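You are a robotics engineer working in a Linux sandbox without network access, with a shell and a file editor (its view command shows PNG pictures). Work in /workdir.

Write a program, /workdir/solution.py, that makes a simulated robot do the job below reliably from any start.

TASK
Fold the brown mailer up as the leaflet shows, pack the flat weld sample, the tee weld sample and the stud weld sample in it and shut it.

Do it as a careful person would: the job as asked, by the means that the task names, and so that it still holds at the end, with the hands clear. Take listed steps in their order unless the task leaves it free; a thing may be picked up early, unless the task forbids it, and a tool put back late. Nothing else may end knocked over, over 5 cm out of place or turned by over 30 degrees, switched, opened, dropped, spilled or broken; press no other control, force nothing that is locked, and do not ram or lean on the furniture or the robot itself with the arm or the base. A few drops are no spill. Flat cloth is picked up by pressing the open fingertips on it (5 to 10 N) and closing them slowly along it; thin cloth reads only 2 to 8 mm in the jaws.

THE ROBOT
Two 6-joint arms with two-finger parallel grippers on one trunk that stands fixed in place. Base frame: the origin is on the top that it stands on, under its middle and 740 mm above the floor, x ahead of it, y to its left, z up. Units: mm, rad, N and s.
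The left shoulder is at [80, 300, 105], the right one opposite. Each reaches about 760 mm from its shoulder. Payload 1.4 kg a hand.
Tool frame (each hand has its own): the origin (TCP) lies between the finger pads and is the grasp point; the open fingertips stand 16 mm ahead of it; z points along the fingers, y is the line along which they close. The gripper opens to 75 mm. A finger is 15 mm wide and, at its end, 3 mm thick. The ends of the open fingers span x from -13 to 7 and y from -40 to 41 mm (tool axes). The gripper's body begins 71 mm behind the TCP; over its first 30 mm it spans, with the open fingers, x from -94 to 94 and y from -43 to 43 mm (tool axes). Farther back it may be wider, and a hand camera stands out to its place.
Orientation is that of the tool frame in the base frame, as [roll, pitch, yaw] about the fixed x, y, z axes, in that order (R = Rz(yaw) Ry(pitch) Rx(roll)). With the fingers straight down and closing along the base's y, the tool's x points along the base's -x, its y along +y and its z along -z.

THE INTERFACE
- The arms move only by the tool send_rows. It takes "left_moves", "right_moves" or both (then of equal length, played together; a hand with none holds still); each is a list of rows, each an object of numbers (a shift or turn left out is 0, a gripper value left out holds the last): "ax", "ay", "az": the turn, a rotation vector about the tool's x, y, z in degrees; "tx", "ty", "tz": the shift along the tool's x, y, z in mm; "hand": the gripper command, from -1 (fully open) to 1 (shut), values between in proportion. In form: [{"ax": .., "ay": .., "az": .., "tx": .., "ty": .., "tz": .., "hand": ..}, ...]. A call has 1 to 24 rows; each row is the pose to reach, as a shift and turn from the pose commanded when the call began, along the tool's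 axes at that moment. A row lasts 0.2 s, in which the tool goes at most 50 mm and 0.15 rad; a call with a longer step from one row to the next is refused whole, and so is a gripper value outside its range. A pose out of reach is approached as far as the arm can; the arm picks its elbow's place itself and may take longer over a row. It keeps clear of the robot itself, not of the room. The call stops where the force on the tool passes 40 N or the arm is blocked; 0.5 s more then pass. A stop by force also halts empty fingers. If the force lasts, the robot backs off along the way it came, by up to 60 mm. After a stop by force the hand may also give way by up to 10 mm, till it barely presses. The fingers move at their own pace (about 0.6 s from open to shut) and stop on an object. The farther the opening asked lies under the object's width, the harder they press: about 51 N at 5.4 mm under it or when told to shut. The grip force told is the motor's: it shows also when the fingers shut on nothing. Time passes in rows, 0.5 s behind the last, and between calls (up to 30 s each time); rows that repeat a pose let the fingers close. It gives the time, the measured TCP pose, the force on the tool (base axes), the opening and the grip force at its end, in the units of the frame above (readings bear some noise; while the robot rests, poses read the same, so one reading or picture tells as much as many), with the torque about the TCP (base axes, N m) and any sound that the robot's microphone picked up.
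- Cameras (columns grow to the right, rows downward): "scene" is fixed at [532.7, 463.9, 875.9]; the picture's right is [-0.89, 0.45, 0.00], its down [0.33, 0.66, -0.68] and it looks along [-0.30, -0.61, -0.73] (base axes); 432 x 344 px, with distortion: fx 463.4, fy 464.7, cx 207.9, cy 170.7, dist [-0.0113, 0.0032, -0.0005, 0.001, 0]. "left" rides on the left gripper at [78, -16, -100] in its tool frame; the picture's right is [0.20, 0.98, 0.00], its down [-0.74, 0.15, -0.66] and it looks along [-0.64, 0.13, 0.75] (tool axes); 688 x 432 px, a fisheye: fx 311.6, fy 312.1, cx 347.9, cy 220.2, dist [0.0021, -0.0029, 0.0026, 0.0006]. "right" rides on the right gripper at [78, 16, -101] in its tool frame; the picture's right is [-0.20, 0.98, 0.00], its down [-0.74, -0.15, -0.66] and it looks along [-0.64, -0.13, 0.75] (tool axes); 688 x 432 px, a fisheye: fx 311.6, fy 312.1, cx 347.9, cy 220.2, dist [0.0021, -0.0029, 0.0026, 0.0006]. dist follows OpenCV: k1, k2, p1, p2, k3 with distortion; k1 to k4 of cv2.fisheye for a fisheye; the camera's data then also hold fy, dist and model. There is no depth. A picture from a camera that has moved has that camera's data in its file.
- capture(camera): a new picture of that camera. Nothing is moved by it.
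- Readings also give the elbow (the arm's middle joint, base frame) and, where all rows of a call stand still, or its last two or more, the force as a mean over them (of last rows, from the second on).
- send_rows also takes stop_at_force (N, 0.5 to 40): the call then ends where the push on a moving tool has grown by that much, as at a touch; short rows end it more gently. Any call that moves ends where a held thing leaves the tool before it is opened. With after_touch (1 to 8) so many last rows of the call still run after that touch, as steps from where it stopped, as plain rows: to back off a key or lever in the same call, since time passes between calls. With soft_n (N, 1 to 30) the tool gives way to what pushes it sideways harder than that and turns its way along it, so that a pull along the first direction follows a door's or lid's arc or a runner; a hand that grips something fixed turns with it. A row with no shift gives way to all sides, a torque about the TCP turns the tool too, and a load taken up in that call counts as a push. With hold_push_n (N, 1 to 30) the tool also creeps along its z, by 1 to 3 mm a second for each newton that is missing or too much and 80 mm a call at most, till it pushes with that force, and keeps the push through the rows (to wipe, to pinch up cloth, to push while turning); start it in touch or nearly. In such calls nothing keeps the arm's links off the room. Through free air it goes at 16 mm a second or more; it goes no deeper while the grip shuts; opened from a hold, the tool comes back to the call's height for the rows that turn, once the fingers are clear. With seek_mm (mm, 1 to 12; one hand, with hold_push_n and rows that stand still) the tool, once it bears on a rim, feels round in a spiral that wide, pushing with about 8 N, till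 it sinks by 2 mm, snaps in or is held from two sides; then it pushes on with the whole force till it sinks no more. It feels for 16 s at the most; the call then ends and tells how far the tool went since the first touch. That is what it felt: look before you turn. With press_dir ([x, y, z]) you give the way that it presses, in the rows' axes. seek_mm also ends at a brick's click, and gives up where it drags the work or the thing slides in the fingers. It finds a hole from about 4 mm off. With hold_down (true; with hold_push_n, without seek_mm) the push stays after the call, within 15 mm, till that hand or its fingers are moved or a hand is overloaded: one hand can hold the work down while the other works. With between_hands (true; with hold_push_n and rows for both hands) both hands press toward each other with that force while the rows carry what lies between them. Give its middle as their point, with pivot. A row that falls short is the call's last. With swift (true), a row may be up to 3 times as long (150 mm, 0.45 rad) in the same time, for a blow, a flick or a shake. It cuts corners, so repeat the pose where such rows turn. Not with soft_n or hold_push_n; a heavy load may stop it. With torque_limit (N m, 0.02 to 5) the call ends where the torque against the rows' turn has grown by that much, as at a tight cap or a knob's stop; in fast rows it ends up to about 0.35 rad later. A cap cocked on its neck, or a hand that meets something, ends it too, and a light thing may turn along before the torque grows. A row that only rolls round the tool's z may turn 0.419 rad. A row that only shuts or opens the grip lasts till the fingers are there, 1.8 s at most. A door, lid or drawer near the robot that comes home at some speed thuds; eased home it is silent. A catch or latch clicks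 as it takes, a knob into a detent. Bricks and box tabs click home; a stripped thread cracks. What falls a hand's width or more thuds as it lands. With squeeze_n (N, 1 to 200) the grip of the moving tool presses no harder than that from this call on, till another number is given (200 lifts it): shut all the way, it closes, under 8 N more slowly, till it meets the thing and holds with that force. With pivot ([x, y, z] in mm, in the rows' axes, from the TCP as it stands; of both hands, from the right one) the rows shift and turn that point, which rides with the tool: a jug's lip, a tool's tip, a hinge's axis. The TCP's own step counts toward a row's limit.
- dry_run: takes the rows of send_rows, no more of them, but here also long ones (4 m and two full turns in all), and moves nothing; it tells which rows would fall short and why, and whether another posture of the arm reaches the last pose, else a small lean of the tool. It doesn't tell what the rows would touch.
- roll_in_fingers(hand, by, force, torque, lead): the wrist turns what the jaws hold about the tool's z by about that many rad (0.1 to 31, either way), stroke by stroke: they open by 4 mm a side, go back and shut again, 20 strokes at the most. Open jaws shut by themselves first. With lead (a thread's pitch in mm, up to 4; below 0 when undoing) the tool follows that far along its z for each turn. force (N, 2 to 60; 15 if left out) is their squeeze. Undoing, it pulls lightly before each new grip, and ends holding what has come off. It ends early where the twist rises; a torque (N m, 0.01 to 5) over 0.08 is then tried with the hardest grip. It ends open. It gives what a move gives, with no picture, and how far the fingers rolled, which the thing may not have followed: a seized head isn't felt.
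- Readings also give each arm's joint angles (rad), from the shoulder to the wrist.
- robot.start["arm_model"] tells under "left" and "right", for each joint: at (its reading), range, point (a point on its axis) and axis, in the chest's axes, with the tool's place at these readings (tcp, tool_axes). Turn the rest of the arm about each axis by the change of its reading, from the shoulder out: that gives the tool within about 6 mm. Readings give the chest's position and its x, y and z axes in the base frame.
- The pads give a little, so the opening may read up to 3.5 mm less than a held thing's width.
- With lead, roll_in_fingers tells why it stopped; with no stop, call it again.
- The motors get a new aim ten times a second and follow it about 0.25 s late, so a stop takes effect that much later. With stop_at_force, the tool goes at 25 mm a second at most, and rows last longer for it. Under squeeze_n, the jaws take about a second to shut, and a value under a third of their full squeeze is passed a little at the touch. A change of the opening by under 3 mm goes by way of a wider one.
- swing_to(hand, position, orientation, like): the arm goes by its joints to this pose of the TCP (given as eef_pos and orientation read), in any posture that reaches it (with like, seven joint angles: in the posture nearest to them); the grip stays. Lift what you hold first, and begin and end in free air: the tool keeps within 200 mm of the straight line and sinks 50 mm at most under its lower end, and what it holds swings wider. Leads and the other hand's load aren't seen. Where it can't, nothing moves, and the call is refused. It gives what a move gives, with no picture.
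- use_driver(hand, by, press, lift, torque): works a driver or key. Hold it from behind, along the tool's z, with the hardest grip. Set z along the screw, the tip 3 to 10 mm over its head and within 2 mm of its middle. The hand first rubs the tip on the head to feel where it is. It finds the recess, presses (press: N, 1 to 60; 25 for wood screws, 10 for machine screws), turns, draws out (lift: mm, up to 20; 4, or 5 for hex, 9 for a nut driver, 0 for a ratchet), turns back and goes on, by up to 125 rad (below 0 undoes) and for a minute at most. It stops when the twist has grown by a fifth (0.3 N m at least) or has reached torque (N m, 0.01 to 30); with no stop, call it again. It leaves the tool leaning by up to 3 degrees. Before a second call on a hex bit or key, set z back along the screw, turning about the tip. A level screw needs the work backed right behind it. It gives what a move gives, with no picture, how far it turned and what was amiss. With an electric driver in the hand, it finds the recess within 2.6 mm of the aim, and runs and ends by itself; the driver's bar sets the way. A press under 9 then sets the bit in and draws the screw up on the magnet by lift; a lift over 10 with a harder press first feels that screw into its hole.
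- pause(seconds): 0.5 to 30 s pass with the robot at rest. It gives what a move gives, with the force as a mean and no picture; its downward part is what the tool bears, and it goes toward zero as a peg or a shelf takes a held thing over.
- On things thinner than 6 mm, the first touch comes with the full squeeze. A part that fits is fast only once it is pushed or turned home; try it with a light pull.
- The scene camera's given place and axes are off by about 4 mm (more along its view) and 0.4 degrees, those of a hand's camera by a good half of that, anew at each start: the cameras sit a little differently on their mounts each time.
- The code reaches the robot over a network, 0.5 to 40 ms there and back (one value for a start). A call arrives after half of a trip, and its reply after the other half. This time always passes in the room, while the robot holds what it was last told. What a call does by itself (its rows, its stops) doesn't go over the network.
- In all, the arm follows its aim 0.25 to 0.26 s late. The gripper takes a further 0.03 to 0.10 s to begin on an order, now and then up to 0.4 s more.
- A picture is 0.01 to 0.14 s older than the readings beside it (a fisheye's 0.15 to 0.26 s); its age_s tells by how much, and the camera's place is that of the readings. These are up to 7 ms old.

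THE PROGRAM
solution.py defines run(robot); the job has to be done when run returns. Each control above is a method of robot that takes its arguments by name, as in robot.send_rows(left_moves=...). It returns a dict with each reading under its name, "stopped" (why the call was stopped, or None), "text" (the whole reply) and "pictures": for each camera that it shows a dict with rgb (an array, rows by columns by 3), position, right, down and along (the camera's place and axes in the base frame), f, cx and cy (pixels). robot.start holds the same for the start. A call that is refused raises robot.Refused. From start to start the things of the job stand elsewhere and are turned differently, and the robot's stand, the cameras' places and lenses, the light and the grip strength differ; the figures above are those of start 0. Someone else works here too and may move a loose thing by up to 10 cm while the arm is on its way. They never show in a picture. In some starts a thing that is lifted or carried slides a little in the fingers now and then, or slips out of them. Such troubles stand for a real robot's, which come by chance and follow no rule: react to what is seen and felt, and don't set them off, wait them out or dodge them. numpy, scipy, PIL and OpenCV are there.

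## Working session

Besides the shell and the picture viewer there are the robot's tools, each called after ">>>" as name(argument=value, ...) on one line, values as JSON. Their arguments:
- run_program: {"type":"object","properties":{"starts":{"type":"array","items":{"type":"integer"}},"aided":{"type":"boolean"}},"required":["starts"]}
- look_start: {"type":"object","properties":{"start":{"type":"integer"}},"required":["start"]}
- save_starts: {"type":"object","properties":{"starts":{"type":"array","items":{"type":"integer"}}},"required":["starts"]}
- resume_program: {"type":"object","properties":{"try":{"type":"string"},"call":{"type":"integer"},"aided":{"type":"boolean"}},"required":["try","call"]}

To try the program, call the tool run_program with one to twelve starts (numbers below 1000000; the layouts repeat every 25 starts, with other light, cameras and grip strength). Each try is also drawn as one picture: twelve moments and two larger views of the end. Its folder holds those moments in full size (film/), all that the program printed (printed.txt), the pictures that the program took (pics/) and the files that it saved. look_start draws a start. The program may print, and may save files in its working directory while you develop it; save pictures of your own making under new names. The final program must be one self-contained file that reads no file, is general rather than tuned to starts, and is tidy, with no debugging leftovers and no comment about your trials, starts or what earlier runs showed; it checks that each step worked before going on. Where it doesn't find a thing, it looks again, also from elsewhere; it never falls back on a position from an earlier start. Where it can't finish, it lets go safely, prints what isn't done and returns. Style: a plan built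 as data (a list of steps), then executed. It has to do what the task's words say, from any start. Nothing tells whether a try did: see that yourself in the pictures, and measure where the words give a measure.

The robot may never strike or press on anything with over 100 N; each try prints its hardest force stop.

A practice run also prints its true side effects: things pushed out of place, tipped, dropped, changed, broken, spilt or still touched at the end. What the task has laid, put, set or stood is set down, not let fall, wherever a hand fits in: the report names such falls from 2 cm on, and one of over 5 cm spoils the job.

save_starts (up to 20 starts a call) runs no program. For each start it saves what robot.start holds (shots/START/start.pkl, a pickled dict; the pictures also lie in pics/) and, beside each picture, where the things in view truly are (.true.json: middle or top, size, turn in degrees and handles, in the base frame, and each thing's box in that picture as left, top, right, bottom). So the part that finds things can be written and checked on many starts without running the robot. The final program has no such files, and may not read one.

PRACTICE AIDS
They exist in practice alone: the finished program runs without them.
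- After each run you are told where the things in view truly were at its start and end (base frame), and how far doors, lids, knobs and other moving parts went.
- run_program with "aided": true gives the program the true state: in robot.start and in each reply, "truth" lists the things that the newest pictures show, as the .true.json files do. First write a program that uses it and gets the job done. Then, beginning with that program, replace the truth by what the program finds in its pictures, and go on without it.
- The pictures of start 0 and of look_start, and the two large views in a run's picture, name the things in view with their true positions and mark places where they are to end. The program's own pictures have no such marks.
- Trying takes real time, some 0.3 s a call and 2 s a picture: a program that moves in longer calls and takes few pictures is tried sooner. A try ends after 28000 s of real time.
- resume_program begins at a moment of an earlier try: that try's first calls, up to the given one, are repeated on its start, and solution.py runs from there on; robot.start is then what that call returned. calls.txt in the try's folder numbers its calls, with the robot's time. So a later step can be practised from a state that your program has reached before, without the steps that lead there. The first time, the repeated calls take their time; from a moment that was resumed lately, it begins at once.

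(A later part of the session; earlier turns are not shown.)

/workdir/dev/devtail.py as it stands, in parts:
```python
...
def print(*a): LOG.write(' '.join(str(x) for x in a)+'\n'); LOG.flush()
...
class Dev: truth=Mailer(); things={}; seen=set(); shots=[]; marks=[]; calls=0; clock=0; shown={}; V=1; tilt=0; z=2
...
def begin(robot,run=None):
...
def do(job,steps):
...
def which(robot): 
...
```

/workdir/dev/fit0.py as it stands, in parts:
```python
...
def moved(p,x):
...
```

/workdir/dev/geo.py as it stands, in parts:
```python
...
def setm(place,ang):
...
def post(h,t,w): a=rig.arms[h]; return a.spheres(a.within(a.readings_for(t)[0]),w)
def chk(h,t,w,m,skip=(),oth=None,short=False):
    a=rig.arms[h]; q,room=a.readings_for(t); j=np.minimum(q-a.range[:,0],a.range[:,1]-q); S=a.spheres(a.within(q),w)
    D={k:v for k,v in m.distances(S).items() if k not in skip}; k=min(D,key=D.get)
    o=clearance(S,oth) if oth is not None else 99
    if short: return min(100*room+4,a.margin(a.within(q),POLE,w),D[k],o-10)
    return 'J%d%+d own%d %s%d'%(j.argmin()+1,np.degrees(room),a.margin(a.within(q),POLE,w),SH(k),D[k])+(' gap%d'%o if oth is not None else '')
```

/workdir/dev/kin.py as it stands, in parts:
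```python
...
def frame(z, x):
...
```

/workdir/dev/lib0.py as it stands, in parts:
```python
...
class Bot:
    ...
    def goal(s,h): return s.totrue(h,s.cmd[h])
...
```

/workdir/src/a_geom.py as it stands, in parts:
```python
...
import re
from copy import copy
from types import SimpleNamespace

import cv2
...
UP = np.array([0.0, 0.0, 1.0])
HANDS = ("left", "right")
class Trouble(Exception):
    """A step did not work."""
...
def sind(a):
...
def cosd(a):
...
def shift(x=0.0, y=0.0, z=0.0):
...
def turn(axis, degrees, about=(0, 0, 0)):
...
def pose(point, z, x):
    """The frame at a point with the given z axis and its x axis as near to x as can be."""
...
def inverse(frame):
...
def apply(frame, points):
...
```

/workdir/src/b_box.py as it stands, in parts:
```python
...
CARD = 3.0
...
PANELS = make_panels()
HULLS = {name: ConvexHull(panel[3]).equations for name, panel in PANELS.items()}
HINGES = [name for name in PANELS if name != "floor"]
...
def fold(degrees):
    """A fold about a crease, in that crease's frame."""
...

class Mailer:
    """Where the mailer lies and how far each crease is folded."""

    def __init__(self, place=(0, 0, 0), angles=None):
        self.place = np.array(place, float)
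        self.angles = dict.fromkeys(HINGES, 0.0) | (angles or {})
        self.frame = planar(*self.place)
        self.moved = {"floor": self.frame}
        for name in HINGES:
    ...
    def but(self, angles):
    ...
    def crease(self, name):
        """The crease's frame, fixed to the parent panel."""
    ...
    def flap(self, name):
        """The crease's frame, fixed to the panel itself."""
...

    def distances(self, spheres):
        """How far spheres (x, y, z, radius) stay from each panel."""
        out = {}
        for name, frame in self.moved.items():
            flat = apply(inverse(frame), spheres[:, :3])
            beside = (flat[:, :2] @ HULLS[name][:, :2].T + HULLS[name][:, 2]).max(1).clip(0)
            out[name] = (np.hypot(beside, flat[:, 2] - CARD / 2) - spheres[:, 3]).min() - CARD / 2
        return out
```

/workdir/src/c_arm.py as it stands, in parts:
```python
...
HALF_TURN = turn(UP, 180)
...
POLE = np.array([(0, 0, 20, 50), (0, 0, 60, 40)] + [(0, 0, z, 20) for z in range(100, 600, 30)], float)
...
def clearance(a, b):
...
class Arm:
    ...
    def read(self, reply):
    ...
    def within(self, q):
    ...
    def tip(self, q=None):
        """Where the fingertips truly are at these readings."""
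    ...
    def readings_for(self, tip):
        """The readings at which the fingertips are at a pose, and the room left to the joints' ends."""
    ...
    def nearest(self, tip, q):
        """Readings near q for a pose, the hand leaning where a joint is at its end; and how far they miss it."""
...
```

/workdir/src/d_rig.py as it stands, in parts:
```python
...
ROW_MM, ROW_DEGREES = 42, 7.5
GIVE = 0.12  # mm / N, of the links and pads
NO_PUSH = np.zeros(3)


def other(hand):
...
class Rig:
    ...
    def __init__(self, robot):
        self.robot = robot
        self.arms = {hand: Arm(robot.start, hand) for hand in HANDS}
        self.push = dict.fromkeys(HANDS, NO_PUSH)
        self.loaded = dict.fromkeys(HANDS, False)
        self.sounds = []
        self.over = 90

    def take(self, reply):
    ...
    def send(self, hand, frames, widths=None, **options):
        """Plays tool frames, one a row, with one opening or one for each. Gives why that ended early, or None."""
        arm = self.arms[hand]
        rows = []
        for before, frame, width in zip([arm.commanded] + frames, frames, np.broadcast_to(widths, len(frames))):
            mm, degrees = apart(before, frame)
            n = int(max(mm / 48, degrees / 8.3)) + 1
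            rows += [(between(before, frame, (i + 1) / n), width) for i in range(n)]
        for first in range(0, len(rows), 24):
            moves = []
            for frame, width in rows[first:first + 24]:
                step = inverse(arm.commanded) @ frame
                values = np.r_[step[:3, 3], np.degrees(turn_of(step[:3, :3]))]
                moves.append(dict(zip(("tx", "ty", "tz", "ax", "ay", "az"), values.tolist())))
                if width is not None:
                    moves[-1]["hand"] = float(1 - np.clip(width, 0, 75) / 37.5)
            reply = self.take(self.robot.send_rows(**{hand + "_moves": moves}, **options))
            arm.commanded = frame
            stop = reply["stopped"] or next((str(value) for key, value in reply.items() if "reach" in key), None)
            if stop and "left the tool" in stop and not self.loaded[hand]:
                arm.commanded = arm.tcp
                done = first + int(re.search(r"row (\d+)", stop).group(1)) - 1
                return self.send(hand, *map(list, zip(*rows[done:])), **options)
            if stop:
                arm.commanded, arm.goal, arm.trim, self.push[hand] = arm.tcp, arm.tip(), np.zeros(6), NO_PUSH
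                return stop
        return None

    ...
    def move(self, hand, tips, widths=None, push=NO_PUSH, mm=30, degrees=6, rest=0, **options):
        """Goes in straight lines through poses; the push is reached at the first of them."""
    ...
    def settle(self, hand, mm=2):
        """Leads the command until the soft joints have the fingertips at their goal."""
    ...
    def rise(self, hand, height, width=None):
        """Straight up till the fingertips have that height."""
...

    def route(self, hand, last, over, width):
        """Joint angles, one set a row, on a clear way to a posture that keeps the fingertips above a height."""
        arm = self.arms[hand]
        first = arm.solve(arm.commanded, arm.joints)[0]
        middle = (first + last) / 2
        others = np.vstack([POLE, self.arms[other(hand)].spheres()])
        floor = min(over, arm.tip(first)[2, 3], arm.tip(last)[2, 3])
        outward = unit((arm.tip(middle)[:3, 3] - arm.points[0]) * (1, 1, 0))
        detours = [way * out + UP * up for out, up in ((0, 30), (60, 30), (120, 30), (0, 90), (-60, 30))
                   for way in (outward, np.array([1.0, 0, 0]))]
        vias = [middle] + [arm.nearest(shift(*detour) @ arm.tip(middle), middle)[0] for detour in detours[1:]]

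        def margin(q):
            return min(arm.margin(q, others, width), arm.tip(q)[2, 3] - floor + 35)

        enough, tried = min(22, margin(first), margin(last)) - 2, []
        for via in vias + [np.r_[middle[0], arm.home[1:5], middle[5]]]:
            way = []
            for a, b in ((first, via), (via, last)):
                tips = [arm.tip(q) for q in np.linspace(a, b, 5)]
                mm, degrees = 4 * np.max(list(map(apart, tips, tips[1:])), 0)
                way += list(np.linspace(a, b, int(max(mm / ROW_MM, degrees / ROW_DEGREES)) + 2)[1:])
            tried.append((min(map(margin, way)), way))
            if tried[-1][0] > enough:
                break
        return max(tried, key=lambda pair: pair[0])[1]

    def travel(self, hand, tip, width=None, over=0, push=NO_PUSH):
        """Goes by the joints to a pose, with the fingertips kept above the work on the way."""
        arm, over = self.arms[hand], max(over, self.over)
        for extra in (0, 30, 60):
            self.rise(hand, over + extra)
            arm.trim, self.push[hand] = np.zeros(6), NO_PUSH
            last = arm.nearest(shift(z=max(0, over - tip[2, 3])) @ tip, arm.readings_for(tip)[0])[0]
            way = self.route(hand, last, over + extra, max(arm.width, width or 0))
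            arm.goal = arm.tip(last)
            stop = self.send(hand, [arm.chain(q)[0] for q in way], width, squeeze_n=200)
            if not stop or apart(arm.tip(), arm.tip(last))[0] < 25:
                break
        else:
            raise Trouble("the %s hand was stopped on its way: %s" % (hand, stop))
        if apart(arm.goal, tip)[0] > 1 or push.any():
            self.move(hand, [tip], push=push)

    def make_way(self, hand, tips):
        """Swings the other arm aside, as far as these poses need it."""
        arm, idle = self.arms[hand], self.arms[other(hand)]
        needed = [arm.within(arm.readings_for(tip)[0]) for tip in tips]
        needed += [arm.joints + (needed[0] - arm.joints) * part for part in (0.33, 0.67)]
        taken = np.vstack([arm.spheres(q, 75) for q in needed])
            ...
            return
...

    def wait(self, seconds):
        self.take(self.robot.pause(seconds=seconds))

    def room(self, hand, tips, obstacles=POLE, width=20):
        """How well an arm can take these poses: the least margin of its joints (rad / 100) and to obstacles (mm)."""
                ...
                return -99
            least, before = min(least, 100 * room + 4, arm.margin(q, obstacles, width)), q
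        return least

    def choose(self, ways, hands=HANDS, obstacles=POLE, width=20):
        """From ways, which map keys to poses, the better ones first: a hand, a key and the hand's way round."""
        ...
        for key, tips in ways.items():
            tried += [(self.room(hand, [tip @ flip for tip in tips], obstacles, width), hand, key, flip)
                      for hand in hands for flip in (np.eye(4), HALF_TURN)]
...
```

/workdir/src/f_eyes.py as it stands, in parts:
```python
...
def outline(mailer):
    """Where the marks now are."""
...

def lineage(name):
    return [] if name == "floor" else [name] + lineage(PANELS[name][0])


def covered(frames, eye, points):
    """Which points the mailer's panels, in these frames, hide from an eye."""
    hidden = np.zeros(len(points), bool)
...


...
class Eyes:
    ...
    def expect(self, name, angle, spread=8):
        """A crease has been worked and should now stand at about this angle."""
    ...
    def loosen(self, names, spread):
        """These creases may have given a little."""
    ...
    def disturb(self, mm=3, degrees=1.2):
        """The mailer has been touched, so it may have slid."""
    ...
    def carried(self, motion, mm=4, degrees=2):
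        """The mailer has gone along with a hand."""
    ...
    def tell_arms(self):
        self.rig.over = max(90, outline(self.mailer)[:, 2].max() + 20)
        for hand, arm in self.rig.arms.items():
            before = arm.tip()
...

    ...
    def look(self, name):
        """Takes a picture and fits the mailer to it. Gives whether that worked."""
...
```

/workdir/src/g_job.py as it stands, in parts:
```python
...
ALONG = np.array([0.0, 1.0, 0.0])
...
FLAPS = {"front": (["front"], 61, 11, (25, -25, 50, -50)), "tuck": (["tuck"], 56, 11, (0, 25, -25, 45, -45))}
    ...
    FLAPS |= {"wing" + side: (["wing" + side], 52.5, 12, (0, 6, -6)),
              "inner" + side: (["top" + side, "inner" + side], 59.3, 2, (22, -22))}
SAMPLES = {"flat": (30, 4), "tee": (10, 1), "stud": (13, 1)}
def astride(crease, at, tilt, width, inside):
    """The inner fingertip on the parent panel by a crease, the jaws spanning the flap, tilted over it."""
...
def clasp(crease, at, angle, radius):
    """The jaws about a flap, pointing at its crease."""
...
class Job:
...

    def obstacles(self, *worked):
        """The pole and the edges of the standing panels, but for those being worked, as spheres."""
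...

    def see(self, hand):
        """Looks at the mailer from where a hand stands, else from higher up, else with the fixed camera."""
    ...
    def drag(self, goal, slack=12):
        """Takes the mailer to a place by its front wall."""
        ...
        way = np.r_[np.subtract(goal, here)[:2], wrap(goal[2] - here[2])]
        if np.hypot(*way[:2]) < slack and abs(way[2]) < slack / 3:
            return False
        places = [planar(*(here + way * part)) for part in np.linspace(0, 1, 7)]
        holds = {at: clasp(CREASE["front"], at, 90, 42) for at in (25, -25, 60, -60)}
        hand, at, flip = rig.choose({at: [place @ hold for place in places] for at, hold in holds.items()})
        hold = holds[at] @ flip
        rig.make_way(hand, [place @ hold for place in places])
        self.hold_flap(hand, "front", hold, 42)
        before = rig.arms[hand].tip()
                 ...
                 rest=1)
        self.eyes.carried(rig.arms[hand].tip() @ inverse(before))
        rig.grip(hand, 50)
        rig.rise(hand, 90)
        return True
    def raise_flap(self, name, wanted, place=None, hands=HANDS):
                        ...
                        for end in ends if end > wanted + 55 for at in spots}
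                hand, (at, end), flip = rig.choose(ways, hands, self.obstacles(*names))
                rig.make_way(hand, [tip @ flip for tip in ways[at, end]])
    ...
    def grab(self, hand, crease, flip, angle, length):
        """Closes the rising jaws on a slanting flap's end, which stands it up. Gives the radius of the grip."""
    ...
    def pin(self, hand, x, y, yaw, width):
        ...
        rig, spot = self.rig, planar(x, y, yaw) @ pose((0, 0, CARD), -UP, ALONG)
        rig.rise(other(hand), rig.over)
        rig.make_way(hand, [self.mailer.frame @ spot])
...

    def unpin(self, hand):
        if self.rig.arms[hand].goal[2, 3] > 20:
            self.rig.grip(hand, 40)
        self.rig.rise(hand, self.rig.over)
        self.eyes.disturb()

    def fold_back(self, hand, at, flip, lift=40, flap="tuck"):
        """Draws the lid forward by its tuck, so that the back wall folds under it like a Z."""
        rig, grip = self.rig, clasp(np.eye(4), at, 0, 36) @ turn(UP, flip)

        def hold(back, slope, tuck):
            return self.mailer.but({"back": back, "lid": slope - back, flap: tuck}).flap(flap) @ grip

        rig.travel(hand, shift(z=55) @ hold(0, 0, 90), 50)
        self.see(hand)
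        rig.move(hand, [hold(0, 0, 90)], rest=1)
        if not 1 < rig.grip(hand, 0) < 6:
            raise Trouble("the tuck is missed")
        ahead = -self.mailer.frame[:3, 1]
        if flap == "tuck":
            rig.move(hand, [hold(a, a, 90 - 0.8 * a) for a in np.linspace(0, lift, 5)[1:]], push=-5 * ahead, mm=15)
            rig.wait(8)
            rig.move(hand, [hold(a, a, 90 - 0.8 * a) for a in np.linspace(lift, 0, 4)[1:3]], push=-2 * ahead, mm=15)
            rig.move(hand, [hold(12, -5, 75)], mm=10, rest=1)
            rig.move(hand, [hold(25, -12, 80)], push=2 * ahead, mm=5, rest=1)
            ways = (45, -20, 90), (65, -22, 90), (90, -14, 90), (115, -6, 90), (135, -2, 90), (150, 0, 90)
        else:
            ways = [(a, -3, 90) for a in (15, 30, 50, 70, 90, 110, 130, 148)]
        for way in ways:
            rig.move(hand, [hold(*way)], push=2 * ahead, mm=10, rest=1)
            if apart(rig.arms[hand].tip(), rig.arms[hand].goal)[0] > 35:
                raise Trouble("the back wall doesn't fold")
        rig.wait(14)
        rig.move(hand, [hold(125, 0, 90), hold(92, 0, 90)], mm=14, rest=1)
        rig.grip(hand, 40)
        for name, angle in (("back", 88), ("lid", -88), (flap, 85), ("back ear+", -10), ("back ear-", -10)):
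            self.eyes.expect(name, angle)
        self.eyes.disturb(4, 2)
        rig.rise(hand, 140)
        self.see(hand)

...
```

```bash
cd /workdir
cat dev/ol.py | head -60
cat > /tmp/t14.py <<'E'
exec(open('/workdir/dev/geo.py').read())
A={'front':88,'front ear+':88,'front ear-':88,'back ear+':90,'back ear-':90,'top+':10,'top-':10,'inner+':28,'inner-':28}
def earhold(m,name,el,r=30,y=0,fl=-1):
    f=m.flap(name); out,up=f[:3,0],m.flap('back')[:3,0]
    return pose(f[:3,3]+r*out+y*up,-up*cosd(el)-out*sind(el),fl*out)
print('stage1')
for place in((265,0,90),(280,0,90),(265,0,105),(265,30,90)):
  for el in(42,50):
    print(place,el,[chk('right',earhold(m,'back ear-',el,26,0),3,m,('back ear-',)) for m in (setm(place,dict(A,back=b)) for b in(0,35,65,75))])
print('stage2')
for place in((265,0,270),(285,0,270),(245,0,270)):
  for el in(36,42):
    print(place,el,[chk('right',earhold(m,'back ear+',el,28,0,1),3,m,('back ear+',)) for m in (setm(place,dict(A,back=b)) for b in(35,45,90))])
print('worker')
def side_at(m,side,o,i): return m.but({'outer'+side:o,'top'+side:i/2,'inner'+side:i/2})
for place in((265,0,270),(285,0,270),(265,-30,270)):
  m=setm(place,dict(A,back=90)); H=post('right',earhold(m,'back ear+',38,28,0,1),3)
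  for p in (22,30):
    out=[]
    for a in(0,50,88):
        mm=side_at(m,'-',a,90-.88*a); f=mm.flap('inner-'); t=f@clasp(np.eye(4),10,0,36)
        if t[:3,0]@m.frame[:3,1]>0: t=t@HALF_TURN
        t=t@turn((0,1,0),-p); assert t[:3,2]@m.frame[:3,1]>0
        out.append(chk('left',t,3,mm,('inner-',),H))
    print(place,p,'hoist',out); out=[]
    for o,i,tilt,w in((50,40,45,52),(89,90,45,54),(90,135,22,35),(90,180,0,10)):
        mm=side_at(m,'-',o,i); finger=apply(mm.flap('inner-'),(34,8,-1.5)); fr=m.crease('outer-')@fold(-tilt)
        t=pose(finger+fr[:3,0]*w/2,-fr[:3,2],-m.frame[:3,1])@turn((0,1,0),-p)
        out.append(chk('left',t,w,mm,('inner-','outer-','top-','front ear-','back ear-'),H))
    print('     roll',out)
E
python3 /tmp/t14.py
```

```text
# offline helpers
import glob,pickle,json,time,sys
exec(''.join(open(f).read() for f in sorted(glob.glob('/workdir/src/[a-y]_*.py'))))
np.set_printoptions(suppress=True,precision=1,linewidth=200)
class FakeRobot:
    def __init__(s,start): s.start=pickle.load(open(f'/workdir/shots/{start%25}/start.pkl','rb'))
def truth0(start):
    T={}
    for f in glob.glob(f'/workdir/shots/{start}/pics/*.true.json'):
        t=json.load(open(f)); t=t if isinstance(t,list) else t['things']
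        T.update({x['name']:x for x in t})
    return T
def draw(eyes,view,name):
    im=np.ascontiguousarray(view.rgb[...,::-1].astype(np.uint8)); e=eyes.edges(view,name)
    if len(e.at):
        o,s=eyes.matches(view,e,1.5*e.noise+.6)
        for a,f,c in zip(e.at,s.max(1)>0,e.cut): cv2.circle(im,tuple(int(v) for v in np.round(a*8)),7,((0,255,0) if c else (255,200,0)) if f else (0,0,255),-1,cv2.LINE_AA,3)
    return im
def grid(ims,c,s=1):
    ims=[cv2.resize(i,None,fx=s,fy=s,interpolation=cv2.INTER_AREA) for i in ims]; H=max(i.shape[0] for i in ims); W=max(i.shape[1] for i in ims); out=np.zeros((H*-(-len(ims)//c),W*c,3),np.uint8)
    for k,i in enumerate(ims): out[k//c*H:k//c*H+i.shape[0],k%c*W:k%c*W+i.shape[1]]=i
    cv2.imwrite('/tmp/m.png',out)
def loadrun(run):
    d=glob.glob(f'/workdir/runs/{run}*')[0]; S=pickle.load(open(d+'/shots.pkl','rb'))
    F=sorted([f for f in glob.glob(d+'/pics/*.png') if '/000_' not in f],key=lambda f:int(f.split('/')[-1].split('_')[0]))[-len(S):]
    for s,f in zip(S,F): s['pic']['rgb']=cv2.imread(f)[...,::-1].copy()
    return int(d.split('start')[-1]),S
def setarms(rig,s):
    for h,a in rig.arms.items(): a.joints=s['q'][h]; a.width=s['w'][h]; a.tcp=a.chain(a.joints)[0]
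stage1
(265, 0, 90) 42 ['J6+28 own19 back22', 'J4+28 own63 back22', 'J4+15 own63 fe-16', 'J4+7 own63 fe-4']
(265, 0, 90) 50 ['J3+28 own26 back23', 'J4+28 own63 back22', 'J4+9 own63 fe-9', 'J4+1 own60 front-3']
(280, 0, 90) 42 ['J3+28 own27 back22', 'J4+28 own63 back22', 'J4+14 own63 fe-16', 'J4+5 own63 fe-4']
(280, 0, 90) 50 ['J3+28 own36 back23', 'J4+28 own63 back22', 'J4+7 own63 fe-10', 'J4+0 own58 front-7']
(265, 0, 105) 42 ['J3+24 own42 back22', 'J4+28 own63 back22', 'J4+10 own63 fe-17', 'J4+0 own63 fe-4']
(265, 0, 105) 50 ['J3+28 own61 back23', 'J4+28 own63 back23', 'J4+2 own63 fe-10', 'J4-7 own52 fe--10']
(265, 30, 90) 42 ['J6+28 own-2 back22', 'J4+28 own63 back22', 'J4+14 own63 fe-16', 'J4+6 own63 fe-4']
(265, 30, 90) 50 ['J6+28 own4 back23', 'J4+28 own63 back23', 'J4+8 own63 fe-10', 'J4+0 own59 front-5']
stage2
(265, 0, 270) 36 ['J4+1 own63 lid0', 'J4+12 own63 lid0', 'J3+28 own63 lid-2']
(265, 0, 270) 42 ['J4+7 own63 lid12', 'J4+18 own63 lid12', 'J3+28 own61 fe+7']
(285, 0, 270) 36 ['J4-2 own63 lid-4', 'J4+10 own63 lid0', 'J3+28 own63 lid-2']
(285, 0, 270) 42 ['J4+4 own63 lid12', 'J4+17 own63 lid12', 'J3+28 own61 fe+7']
(245, 0, 270) 36 ['J4+4 own63 lid0', 'J4+14 own63 lid0', 'J3+28 own63 lid-2']
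(245, 0, 270) 42 ['J4+10 own63 lid12', 'J4+20 own63 lid11', 'J3+28 own61 fe+7']
worker
(265, 0, 270) 22 hoist ['J4+28 own63 wing-8 gap63', 'J4+26 own63 tuck4 gap23', 'J4+16 own63 tuck2 gap-8']
     roll ['J3+25 own45 wing-46 gap164', 'J3+22 own63 wing-8 gap88', 'J3+27 own63 wing-0 gap54', 'J4+28 own63 wing-0 gap-15']
(265, 0, 270) 30 hoist ['J3+28 own63 wing-23 gap56', 'J4+28 own63 tuck19 gap17', 'J4+21 own63 tuck18 gap-11']
     roll ['J3+19 own47 wing-50 gap164', 'J3+16 own63 wing-23 gap88', 'J3+28 own63 lid16 gap47', 'J3+28 own63 front15 gap-23']
(285, 0, 270) 22 hoist ['J4+28 own63 wing-8 gap70', 'J4+27 own63 tuck4 gap28', 'J4+18 own63 tuck2 gap-7']
     roll ['J3+28 own56 wing-46 gap164', 'J3+25 own63 wing-8 gap88', 'J3+28 own63 wing-0 gap60', 'J4+28 own63 wing-0 gap-9']
(285, 0, 270) 30 hoist ['J3+28 own63 wing-23 gap63', 'J4+28 own63 tuck19 gap23', 'J4+23 own63 tuck18 gap-10']
     roll ['J3+21 own57 wing-50 gap164', 'J3+19 own63 wing-23 gap88', 'J3+28 own63 lid16 gap54', 'J3+28 own63 front15 gap-17']
(265, -30, 270) 22 hoist ['J4+28 own63 wing-8 gap59', 'J4+24 own63 tuck4 gap19', 'J4+14 own63 tuck2 gap-14']
     roll ['J3+24 own63 wing-45 gap164', 'J3+24 own63 wing-8 gap88', 'J3+28 own63 wing-0 gap52', 'J4+28 own63 wing-0 gap-17']
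(265, -30, 270) 30 hoist ['J3+28 own63 wing-23 gap54', 'J4+28 own63 tuck20 gap15', 'J4+19 own63 tuck18 gap-13']
     roll ['J3+18 own63 wing-50 gap164', 'J3+19 own63 wing-23 gap87', 'J3+28 own63 lid16 gap48', 'J4+28 own63 front15 gap-20']
```

```bash
cd /workdir; sed -i "s/own%d %s%d'/own%d %s:%d'/" dev/geo.py
cat > /tmp/t15.py <<'E'
exec(open('/workdir/dev/geo.py').read())
A={'front':88,'front ear+':88,'front ear-':88,'back ear+':90,'back ear-':90,'top+':10,'top-':10,'inner+':28,'inner-':28}
def earhold(m,name,el,r=30,y=0,fl=-1):
    f=m.flap(name); out,up=f[:3,0],m.flap('back')[:3,0]
    return pose(f[:3,3]+r*out+y*up,-up*cosd(el)-out*sind(el),fl*out)
def side_at(m,side,o,i): return m.but({'outer'+side:o,'top'+side:i/2,'inner'+side:i/2})
def final(m,side,p,Y=8):
    mm=side_at(m,side,90,180); finger=apply(mm.flap('inner'+side),(34,Y*(1 if side=='-' else -1),-1.5)); fr=m.crease('outer'+side)
    return pose(finger+fr[:3,0]*5,-fr[:3,2],-m.frame[:3,1])@turn((0,1,0),-p)
def worst(a,b):
    d=np.linalg.norm(a[:,None,:3]-b[None,:,:3],axis=2)-a[:,None,3]-b[None,:,3]; i,j=np.unravel_index(d.argmin(),d.shape); return round(d.min()),i-len(a),j-len(b),a[i],b[j]
m=setm((265,0,270),dict(A,back=90))
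H=post('right',earhold(m,'back ear+',40,28,0,1),3); W=post('left',final(m,'-',28),10)
print(worst(H,W)); print(H[-15:-9]); print(W[-15:-9])
H=post('left',earhold(m,'back ear-',40,28,0,1),3); W=post('right',final(m,'+',28),10); print(worst(H,W))
for place in((265,0,270),(290,0,270),(265,0,255),(265,0,285),(265,40,270),(265,-40,270),(290,40,285),(290,-40,255)):
  o=[]
  for ear,el in((90,40),(75,44),(65,47)):
    m=setm(place,dict(A,back=90,**{'back ear+':ear})); t=earhold(m,'back ear+',el,28,0,1)
    o.append((chk('right',t,3,m,('back ear+',)),[worst(post('right',t,3),post('left',final(m,'-',p),10))[0] for p in(22,30)]))
  print(place,o)
E
python3 /tmp/t15.py
```

```text
(-23, np.int64(-14), np.int64(-14), array([248.2, -23.3, 237.2,  34. ]), array([257.2,  20.6, 236. ,  34. ]))
[[ 234.4  -43.5  225.7   34. ]
 [ 248.2  -23.3  237.2   34. ]
 [ 187.4 -110.8  268.4   46. ]
 [ 209.6  -79.   246.    36. ]
 [  54.5 -302.6  364.1   48. ]
 [  81.1 -264.3  345.    38. ]]
[[242.2  41.6 228.1  34. ]
 [257.2  20.6 236.   34. ]
 [198.  102.3 282.2  46. ]
 [218.7  73.9 254.4  36. ]
 [ 58.7 295.8 364.7  48. ]
 [ 86.5 257.1 348.2  38. ]]
(-23, np.int64(-14), np.int64(-14), array([248.3,  23.4, 237.2,  34. ]), array([257.1, -20.5, 236.1,  34. ]))
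(265, 0, 270) [('J3+28 own63 lid:5', [-12, -25]), ('J3+28 own56 fe+:6', [29, 17]), ('J3+26 own49 wing+:8', [58, 49])]
(290, 0, 270) [('J3+28 own63 lid:5', [-5, -16]), ('J3+28 own56 fe+:6', [37, 26]), ('J3+28 own49 wing+:8', [66, 57])]
(265, 0, 255) [('J4+27 own63 lid:6', [15, 0]), ('J3+28 own56 fe+:5', [49, 32]), ('J3+28 own49 wing+:8', [75, 59])]
(265, 0, 285) [('J3+28 own63 lid:5', [-9, 0]), ('J3+28 own56 fe+:6', [30, 33]), ('J3+28 own49 wing+:8', [57, 60])]
(265, 40, 270) [('J3+28 own63 lid:5', [-4, -22]), ('J3+28 own57 fe+:6', [34, 19]), ('J3+28 own49 wing+:8', [62, 50])]
(265, -40, 270) [('J3+28 own63 lid:5', [-15, -21]), ('J3+26 own56 fe+:6', [28, 20]), ('J3+21 own49 wing+:8', [58, 52])]
(290, 40, 285) [('J3+28 own63 lid:5', [-6, -4]), ('J3+28 own57 fe+:7', [34, 31]), ('J3+28 own49 wing+:9', [63, 59])]
(290, -40, 255) [('J3+28 own63 lid:6', [11, -5]), ('J3+28 own56 fe+:5', [48, 33]), ('J3+24 own49 wing+:8', [75, 62])]
```

```bash
cd /workdir; python3 - <<'E'
import re
def sub(f,a,b):
    s=open(f).read(); assert s.count(a)==1,(f,a,s.count(a)); open(f,'w').write(s.replace(a,b))
def cut(f,a,b,new):
    s=open(f).read(); i=s.index(a); j=s.index(b,i) if b else len(s); open(f,'w').write(s[:i]+new+s[j:])
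# box
cut('src/b_box.py','    def distances(',None,'''    def distances(self, spheres, touched=()):
        """How far spheres (x, y, z, radius) stay from each raised panel that doesn't hang on a touched crease."""
        out = {}
        for name, frame in self.moved.items():
            if name in self.raised and not set(lineage(name)) & set(touched):
                flat = apply(inverse(frame), spheres[:, :3])
                beside = (flat[:, :2] @ HULLS[name][:, :2].T + HULLS[name][:, 2]).max(1).clip(0)
                out[name] = (np.hypot(beside, flat[:, 2] - CARD / 2) - spheres[:, 3]).min() - CARD / 2
        return out

    @cached_property
    def raised(self):
        return {name for name, frame in self.moved.items() if max(PANELS[name][3] @ frame[2, :2]) + frame[2, 3] > 12}
''')
sub('src/b_box.py','class Mailer:','''def lineage(name):
    """The creases that a panel hangs on."""
    return [] if name == "floor" else [name] + lineage(PANELS[name][0])


class Mailer:''')
cut('src/f_eyes.py','def lineage(','def covered(','')
sub('src/a_geom.py','from copy import copy\n','from copy import copy\nfrom functools import cached_property\n')
sub('src/f_eyes.py','        self.rig.over = max(90, outline(self.mailer)[:, 2].max() + 20)\n','        self.rig.mailer = self.mailer\n')
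cut('src/c_arm.py','\n    def margin(',None,'')
f='src/d_rig.py'
sub(f,'        self.over = 90\n','        self.mailer = Mailer()\n        self.random = np.random.default_rng(0)\n')
sub(f,'NO_PUSH = np.zeros(3)\n','NO_PUSH = np.zeros(3)\nOVER = 90  # mm, the height at which the fingertips pass over the work\n')
sub(f,'    def route(','''    def margin(self, hand, q, width, others=POLE, touched=()):
        """The room left in a posture: to other things, to the arm's own root, to the table and to the mailer."""
        spheres = self.arms[hand].spheres(q, width)
        return min(clearance(spheres, others), clearance(spheres[:-13], spheres[-5:]) - 15,
                   10 + min(z - radius for _, _, z, radius in spheres[:-1] if radius > 14),
                   *self.mailer.distances(spheres, touched).values())

    def route(''')
cut(f,'        vias = [middle] +','        return max(tried, key=lambda pair','''        vias = [middle] + [arm.nearest(shift(*detour) @ arm.tip(middle), middle)[0] for detour in detours[1:]]
        vias += [np.r_[middle[0], arm.home[1:5], middle[5]]]
        vias += list(arm.within(middle + self.random.normal(0, (0.3, 0.3, 0.4, 0.4, 0.4, 0.6), (80, 6))))

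        def margin(q):
            return min(self.margin(hand, q, width, others), arm.tip(q)[2, 3] - floor + 35)

        enough, tried = min(22, margin(first), margin(last)) - 2, []
        for via in vias:
            if tried and margin(via) < max(room for room, _ in tried):
                continue
            way = []
            for a, b in ((first, via), (via, last)):
                tips = [arm.tip(q) for q in np.linspace(a, b, 5)]
                mm, degrees = 4 * np.max(list(map(apart, tips, tips[1:])), 0)
                way += list(np.linspace(a, b, int(max(mm / ROW_MM, degrees / ROW_DEGREES)) + 2)[1:])
            tried.append((min(map(margin, way)), way))
            if tried[-1][0] > enough:
                break
''')
sub(f,'''width=None, over=0, push=NO_PUSH):''','''width=None, over=OVER, push=NO_PUSH):''')
sub(f,'''        arm, over = self.arms[hand], max(over, self.over)\n''','''        arm = self.arms[hand]\n''')
cut(f,'    def make_way(','    def wait(','''    def make_way(self, hand, tips, swept=POLE[:0]):
        """Swings the other arm aside, as far as these poses and further swept spheres need it."""
        arm, idle = self.arms[hand], self.arms[other(hand)]
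        needed = [arm.within(arm.readings_for(tip)[0]) for tip in tips]
        needed += [arm.joints + (needed[0] - arm.joints) * part for part in (0.33, 0.67)]
        taken = np.vstack([arm.spheres(q, 75) for q in needed] + [swept])
        if clearance(idle.spheres()[:-5], taken) > 70 or self.push[idle.name].any():
            return
        for degrees in range(5, 90, 16):
            out = apply(turn(UP, -degrees * idle.side), (1, 0, 0))
            aside = pose(idle.points[0] * (1, 1, 0) + 270 * out + 140 * UP, 0.2 * out - UP, -out)
            if clearance(idle.spheres(idle.readings_for(aside)[0])[:-5], taken) > 80:
                break
        self.travel(idle.name, aside, over=130)

''')
sub(f,'def room(self, hand, tips, obstacles=POLE, width=20):','def room(self, hand, tips, touched=HINGES, width=20):')
sub(f,'arm.margin(q, obstacles, width)), q','self.margin(hand, q, width, POLE, touched)), q')
sub(f,'hands=HANDS, obstacles=POLE, width=20):','hands=HANDS, touched=HINGES, width=20):')
sub(f,'for tip in tips], obstacles, width)','for tip in tips], touched, width)')
f='src/g_job.py'
cut(f,'    def obstacles(','    def see(','')
sub(f,'rig.choose(ways, hands, self.obstacles(*names))','rig.choose(ways, hands, names)')
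sub(f,'''              "inner" + side:''','''              "back ear" + side: (["back ear" + side], 48, 12, [int(side + "1") * y for y in (-5, -1, -9)]),
              "inner" + side:''')
sub(f,'rig.rise(other(hand), rig.over)','rig.rise(other(hand), OVER)')
sub(f,'''        if np.hypot(*way[:2]) < slack and abs(way[2]) < slack / 3:
            return False
''','''        if np.hypot(*way[:2]) < slack and abs(way[2]) < slack / 3:
            return False
        if abs(way[2]) > 115:
            return self.drag(here + way / 2) and self.drag(goal, slack)
''')
sub(f,'''        rig.make_way(hand, [place @ hold for place in places])
''','''        tall = apply(inverse(self.mailer.frame), [point for point in outline(self.mailer) if point[2] > 40])[::4]
        swept = np.vstack([np.c_[apply(place, tall), np.zeros(len(tall))] for place in places])
        rig.make_way(hand, [place @ hold for place in places], swept)
''')
sub(f,'''        self.eyes.carried(rig.arms[hand].tip() @ inverse(before))
''','''        self.eyes.carried(rig.arms[hand].tip() @ inverse(before))
        self.eyes.tell_arms()
''')
cut(f,'    def unpin(',None,'''    def unpin(self, hand):
        rig = self.rig
        if rig.arms[hand].goal[2, 3] > 20:
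            rig.move(hand, [rig.arms[hand].goal])
            rig.grip(hand, 30)
            rig.move(hand, [rig.arms[hand].goal @ shift(z=-55)])
        rig.rise(hand, OVER)
        self.eyes.disturb()

    def take_hold(self, hand, hold, width, name):
        """Comes in along the fingers and grips a panel, at a pose that is worked out anew after a look."""
        rig = self.rig
        rig.make_way(hand, [hold()])
        rig.travel(hand, hold() @ shift(z=-60), width)
        self.see(hand)
        rig.move(hand, [hold() @ shift(z=-32)], rest=1)
        rig.settle(hand)
        rig.move(hand, [hold()], mm=16, rest=1)
        if not 1 < rig.grip(hand, 0) < 6:
            raise Trouble("the %s hand has missed the %s" % (hand, name))

    def ear_hold(self, wall, side, lean, facing, angles):
        """The jaws about an ear, leaning away from its wall."""
        mailer = self.mailer.but(angles)
        ear, up = mailer.flap(wall + " ear" + side), mailer.flap(wall)[:3, 0]
        out = ear[:3, 0]
        point = ear[:3, 3] + (27 * out if wall == "back" else 31 * out + 9 * up)
        return pose(point, -up * cosd(lean) - out * sind(lean), facing * out)

    def fold_ear(self, hand, side):
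        """Grips a front ear from above and turns it in far enough to stay square to its wall."""
        rig, name = self.rig, "front ear" + side

        def hold(angle=None):
            return self.ear_hold("front", side, 22, 1, {name: max(0, self.mailer.angles[name]) if angle is None else angle})

        self.take_hold(hand, hold, 50, name)
        rig.move(hand, [hold(angle) for angle in np.linspace(max(0, self.mailer.angles[name]), 153, 10)[1:]], degrees=7.7)
        rig.wait(14)
        rig.move(hand, [hold(angle) for angle in np.linspace(153, 92, 5)[1:]], degrees=7.7, rest=1)
        rig.grip(hand, 24)
        self.eyes.expect(name, 88)
        self.eyes.loosen(["front"], 2)
        self.eyes.disturb(2, 1)
        rig.rise(hand, 110)
        self.see(hand)

    def lift_back(self, hand, side):
        """Swings the back wall up by an ear, far enough for its crease to keep it half up."""
        rig, name = self.rig, "back ear" + side

        def hold(*angles):
            return self.ear_hold("back", side, 42, -1, dict(zip(("back", name), angles)))

        self.take_hold(hand, hold, 40, name)
        rig.move(hand, [hold(angle, 90) for angle in np.linspace(self.mailer.angles["back"], 76, 7)[1:]], push=-4 * UP,
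                 degrees=5)
        rig.wait(12)
        rig.move(hand, [hold(60, 90), hold(45, 90)], rest=1)
        rig.grip(hand, 30)
        self.eyes.expect("back", 43)
        self.eyes.loosen(["lid", name], 2)
        self.eyes.disturb(6, 3)
        rig.move(hand, [hold() @ shift(z=-70)])
        self.see(hand)

    def hold_back(self, hand, side):
        """Stands the back wall up by an ear and holds the mailer down with it."""
        rig, name = self.rig, "back ear" + side

        def hold(*angles):
            return self.ear_hold("back", side, 45, 1, dict(zip(("back", name), angles)))

        self.take_hold(hand, hold, 40, name)
        rig.move(hand, [hold(angle, 88) for angle in np.linspace(self.mailer.angles["back"], 90, 5)[1:]], push=-6 * UP,
                 degrees=5)
        rig.move(hand, [hold(90, 76)], push=-16 * UP, rest=1)
        self.eyes.expect("back", 89, 3)
        self.eyes.expect(name, 77, 3)
        self.eyes.disturb(4, 3)
        self.eyes.tell_arms()

    def hold_front(self, hand, side):
        """Holds the mailer down by its front wall, the hand leaning over a finished side."""
        rig, out = self.rig, np.array([int(side + "1"), 0.0, 0.0])

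        def hold():
            return self.mailer.frame @ pose(40 * out + (0, -51.6, 40), -UP * cosd(30) - out * sind(30), out)

        self.take_hold(hand, hold, 36, "front")
        rig.move(hand, [hold()], push=-14 * UP, rest=1)
        self.eyes.disturb(2, 1)

    def side_at(self, side, outer, inner):
        """The inner wall's frame, for the outer wall's angle and the fold between the two."""
        return self.mailer.but({"outer" + side: outer, "top" + side: inner / 2, "inner" + side: inner / 2}).flap("inner" + side)

    def hoist(self, hand, side):
        """Grips a side's raised edge and stands the outer wall against the ears."""
        rig, name, at = self.rig, "inner" + side, -10 * int(side + "1")
        flip = turn(UP, 180 * (side == "+")) @ turn(ALONG, -28)
        names, length = FLAPS[name][:2]
        rig.travel(hand, shift(z=80) @ astride(self.mailer.crease("top" + side), at, 0, 75, 0) @ flip, 75)
        self.see(hand)
        angle = sum(self.mailer.angles[n] for n in names)
        crease = self.mailer.but(dict.fromkeys(names, 0)).crease(name) @ shift(y=at)
        grip = clasp(np.eye(4), at, 0, self.grab(hand, crease, flip, min(angle, 88), length)) @ flip
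        if 1.2 < rig.arms[hand].width < 3.9:
            inward = -crease[:3, 0]
            rig.move(hand, [self.side_at(side, a, 90 - 0.92 * a) @ grip for a in (15, 30, 50, 70, 86)],
                     push=2 * inward, mm=12)
            rig.wait(6)
            rig.move(hand, [self.side_at(side, a, 90 - 0.92 * a) @ grip for a in (70, 55)], mm=15)
            self.eyes.expect("outer" + side, 48)
        for n in names:
            self.eyes.expect(n, 20, 7)
        self.eyes.disturb(2, 2)
        rig.grip(hand, 50)
        rig.move(hand, [rig.arms[hand].goal @ shift(z=-50)])
        self.see(hand)

    def roll_in(self, hand, side):
        """Closes the jaws over the top of a side, which rolls its inner wall down till the tab takes."""
        rig = self.rig
        floor = self.mailer.crease("outer" + side)

        def over(outer, inner, tilt, width):
            finger = apply(self.side_at(side, outer, inner), (34, -6 * int(side + "1"), -CARD / 2))
            frame = floor @ fold(-tilt)
            return pose(finger + frame[:3, 0] * width / 2, -frame[:3, 2], -self.mailer.frame[:3, 1]) @ turn(ALONG, -26)

        now = self.mailer.angles
        outer, inner = now["outer" + side], now["top" + side] + now["inner" + side]
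        first = shift(*(25 * floor[:3, 0])) @ over(outer, inner, 45, 52)
        rig.travel(hand, first, 52, over=first[2, 3] + 30)
        ways = [(outer, inner, 45, 52), (65, 50, 45, 52), (78, 70, 45, 52), (89, 90, 45, 54)]
        rig.move(hand, [over(*way) for way in ways], mm=10, rest=1)
        ways = [(90, inner, (180 - inner) / 2, 10 + 66 * sind((180 - inner) / 2)) for inner in np.arange(98, 181, 6.8)]
        for part in (ways[:4], ways[4:8], ways[8:]):
            rig.move(hand, [over(*way) for way in part], [way[3] - 3 for way in part], rest=1)
        rig.grip(hand, 0)
        rig.wait(3)
        rig.grip(hand, 30)
        for name in ("outer", "top", "inner"):
            self.eyes.expect(name + side, 90, 3)
        self.eyes.disturb()
        rig.move(hand, [rig.arms[hand].goal @ shift(z=-70)])
        self.see(hand)
''')
E
sed -i 's/a.margin(a.within(q),POLE,w)/rig.margin(h,a.within(q),w,POLE,HINGES)/g; s/D={k:v for k,v in m.distances(S).items() if k not in skip}/D={k:v for k,v in m.distances(S).items() if k not in skip} or {"none":99}/' dev/geo.py
cat > /tmp/e1.py <<'E'
def run(robot):
    job=begin(robot); Dev.V=1; st=which(robot)
    S=[('find_mailer',),('survey','right'),('survey','left')]
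    A=(270,0,90)
    S+=[('raise_flap','front',80),('raise_flap','back ear+',82,A),('raise_flap','back ear-',82,A),('drag',A,20),
      ('pin','right',-178,0,0,36),('fold_ear','left','+'),('unpin','right'),('pin','left',178,0,0,36),('fold_ear','right','-'),('unpin','left'),
      ('raise_flap','inner+',32),('raise_flap','inner-',32),('drag',A,20),('lift_back','right','-'),('drag',(275,0,262)),
      ('hold_back','right','+'),('hoist','left','-'),('roll_in','left','-'),('unpin','right'),
      ('hold_front','left','-'),('hoist','right','+'),('roll_in','right','+'),('unpin','left')]
    do(job,S)
E
dev/mk2 < /tmp/e1.py; time dev/fake2 5; dev/fake2 15 | tail -30
```

```text
2 ('find_mailer',) t=0 pics=1 {'gap': 999, 'pole': 999, 'table': 999, 'short': 0}
9 ('survey', 'right') t=15 pics=5 {'gap': 74, 'pole': 46, 'table': 113, 'short': 0}
14 ('survey', 'left') t=31 pics=9 {'gap': 115, 'pole': 49, 'table': 112, 'short': 0}
45 ('raise_flap', 'front', 80) t=93 pics=13 {'gap': 210, 'pole': 33, 'table': -5, 'short': 0}
86 ('raise_flap', 'back ear+', 82) t=173 pics=18 {'gap': 67, 'pole': 36, 'table': -30, 'short': 0}
121 ('raise_flap', 'back ear-', 82) t=247 pics=22 {'gap': 65, 'pole': 36, 'table': -30, 'short': 0}
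121 ('drag', (270, 0, 90), 20) t=247 pics=22 {'gap': 999, 'pole': 999, 'table': 999, 'short': 0}
128 ('pin', 'right', -178) t=260 pics=23 {'gap': 65, 'pole': 64, 'table': 25, 'short': 0}
138 ('fold_ear', 'left', '+') t=291 pics=25 {'gap': 57, 'pole': 145, 'table': 69, 'short': 0}
140 ('unpin', 'right') t=293 pics=25 {'gap': 117, 'pole': 204, 'table': 29, 'short': 0}
144 ('pin', 'left', 178) t=298 pics=26 {'gap': 136, 'pole': 170, 'table': 25, 'short': 0}
154 ('fold_ear', 'right', '-') t=329 pics=28 {'gap': 57, 'pole': 145, 'table': 69, 'short': 0}
156 ('unpin', 'left') t=331 pics=28 {'gap': 118, 'pole': 204, 'table': 29, 'short': 0}
179 ('raise_flap', 'inner+', 32) t=368 pics=31 {'gap': 123, 'pole': 155, 'table': -17, 'short': 0}
200 ('raise_flap', 'inner-', 32) t=403 pics=34 {'gap': 72, 'pole': 174, 'table': -17, 'short': 0}
200 ('drag', (270, 0, 90), 20) t=403 pics=34 {'gap': 999, 'pole': 999, 'table': 999, 'short': 0}
211 ('lift_back', 'right', '-') t=430 pics=36 {'gap': 117, 'pole': -19, 'table': 38, 'short': 0}
230 ('drag', (275, 0, 262)) t=461 pics=38 {'gap': 102, 'pole': 106, 'table': 76, 'short': 0}
236 ('hold_back', 'right', '+') t=471 pics=39 {'gap': 146, 'pole': 93, 'table': 33, 'short': 0}
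247 ('hoist', 'left', '-') t=490 pics=41 {'gap': 49, 'pole': 134, 'table': 43, 'short': 0}
257 ('roll_in', 'left', '-') t=507 pics=42 {'gap': 42, 'pole': 120, 'table': 46, 'short': 0}
261 ('unpin', 'right') t=510 pics=42 {'gap': 37, 'pole': 94, 'table': 39, 'short': 0}
268 ('hold_front', 'left', '-') t=521 pics=43 {'gap': 35, 'pole': 109, 'table': 58, 'short': 0}
279 ('hoist', 'right', '+') t=540 pics=45 {'gap': 7, 'pole': 94, 'table': 43, 'short': 0}
289 ('roll_in', 'right', '+') t=557 pics=46 {'gap': -8, 'pole': 81, 'table': 47, 'short': 0}
292 ('unpin', 'left') t=560 pics=46 {'gap': 16, 'pole': 157, 'table': 61, 'short': 0}
2 ('find_mailer',) t=0 pics=1 {'gap': 999, 'pole': 999, 'table': 999, 'short': 0}
8 ('survey', 'right') t=14 pics=5 {'gap': 103, 'pole': 46, 'table': 112, 'short': 0}
13 ('survey', 'left') t=28 pics=9 {'gap': 129, 'pole': 123, 'table': 112, 'short': 0}
44 ('raise_flap', 'front', 80) t=90 pics=13 {'gap': 357, 'pole': 169, 'table': -10, 'short': 0}
85 ('raise_flap', 'back ear+', 82) t=170 pics=18 {'gap': 67, 'pole': 36, 'table': -30, 'short': 0}
120 ('raise_flap', 'back ear-', 82) t=245 pics=22 {'gap': 65, 'pole': 37, 'table': -30, 'short': 0}
120 ('drag', (270, 0, 90), 20) t=245 pics=22 {'gap': 999, 'pole': 999, 'table': 999, 'short': 0}
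127 ('pin', 'right', -178) t=257 pics=23 {'gap': 65, 'pole': 64, 'table': 25, 'short': 0}
137 ('fold_ear', 'left', '+') t=288 pics=25 {'gap': 57, 'pole': 145, 'table': 69, 'short': 0}
139 ('unpin', 'right') t=290 pics=25 {'gap': 117, 'pole': 204, 'table': 29, 'short': 0}
143 ('pin', 'left', 178) t=295 pics=26 {'gap': 136, 'pole': 170, 'table': 25, 'short': 0}
153 ('fold_ear', 'right', '-') t=327 pics=28 {'gap': 57, 'pole': 145, 'table': 69, 'short': 0}
155 ('unpin', 'left') t=329 pics=28 {'gap': 118, 'pole': 204, 'table': 29, 'short': 0}
178 ('raise_flap', 'inner+', 32) t=366 pics=31 {'gap': 123, 'pole': 155, 'table': -17, 'short': 0}
199 ('raise_flap', 'inner-', 32) t=401 pics=34 {'gap': 72, 'pole': 174, 'table': -17, 'short': 0}
199 ('drag', (270, 0, 90), 20) t=401 pics=34 {'gap': 999, 'pole': 999, 'table': 999, 'short': 0}
210 ('lift_back', 'right', '-') t=427 pics=36 {'gap': 117, 'pole': -19, 'table': 38, 'short': 0}
229 ('drag', (275, 0, 262)) t=458 pics=38 {'gap': 102, 'pole': 106, 'table': 76, 'short': 0}
235 ('hold_back', 'right', '+') t=468 pics=39 {'gap': 146, 'pole': 93, 'table': 32, 'short': 0}
246 ('hoist', 'left', '-') t=487 pics=41 {'gap': 49, 'pole': 134, 'table': 43, 'short': 0}
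256 ('roll_in', 'left', '-') t=504 pics=42 {'gap': 42, 'pole': 120, 'table': 46, 'short': 0}
260 ('unpin', 'right') t=508 pics=42 {'gap': 38, 'pole': 94, 'table': 39, 'short': 0}
267 ('hold_front', 'left', '-') t=518 pics=43 {'gap': 35, 'pole': 109, 'table': 58, 'short': 0}
278 ('hoist', 'right', '+') t=537 pics=45 {'gap': 7, 'pole': 94, 'table': 43, 'short': 0}
288 ('roll_in', 'right', '+') t=555 pics=46 {'gap': -8, 'pole': 81, 'table': 47, 'short': 0}
291 ('unpin', 'left') t=558 pics=46 {'gap': 17, 'pole': 158, 'table': 61, 'short': 0}
real	0m6.193s
user	0m6.148s
sys	0m0.138s
```

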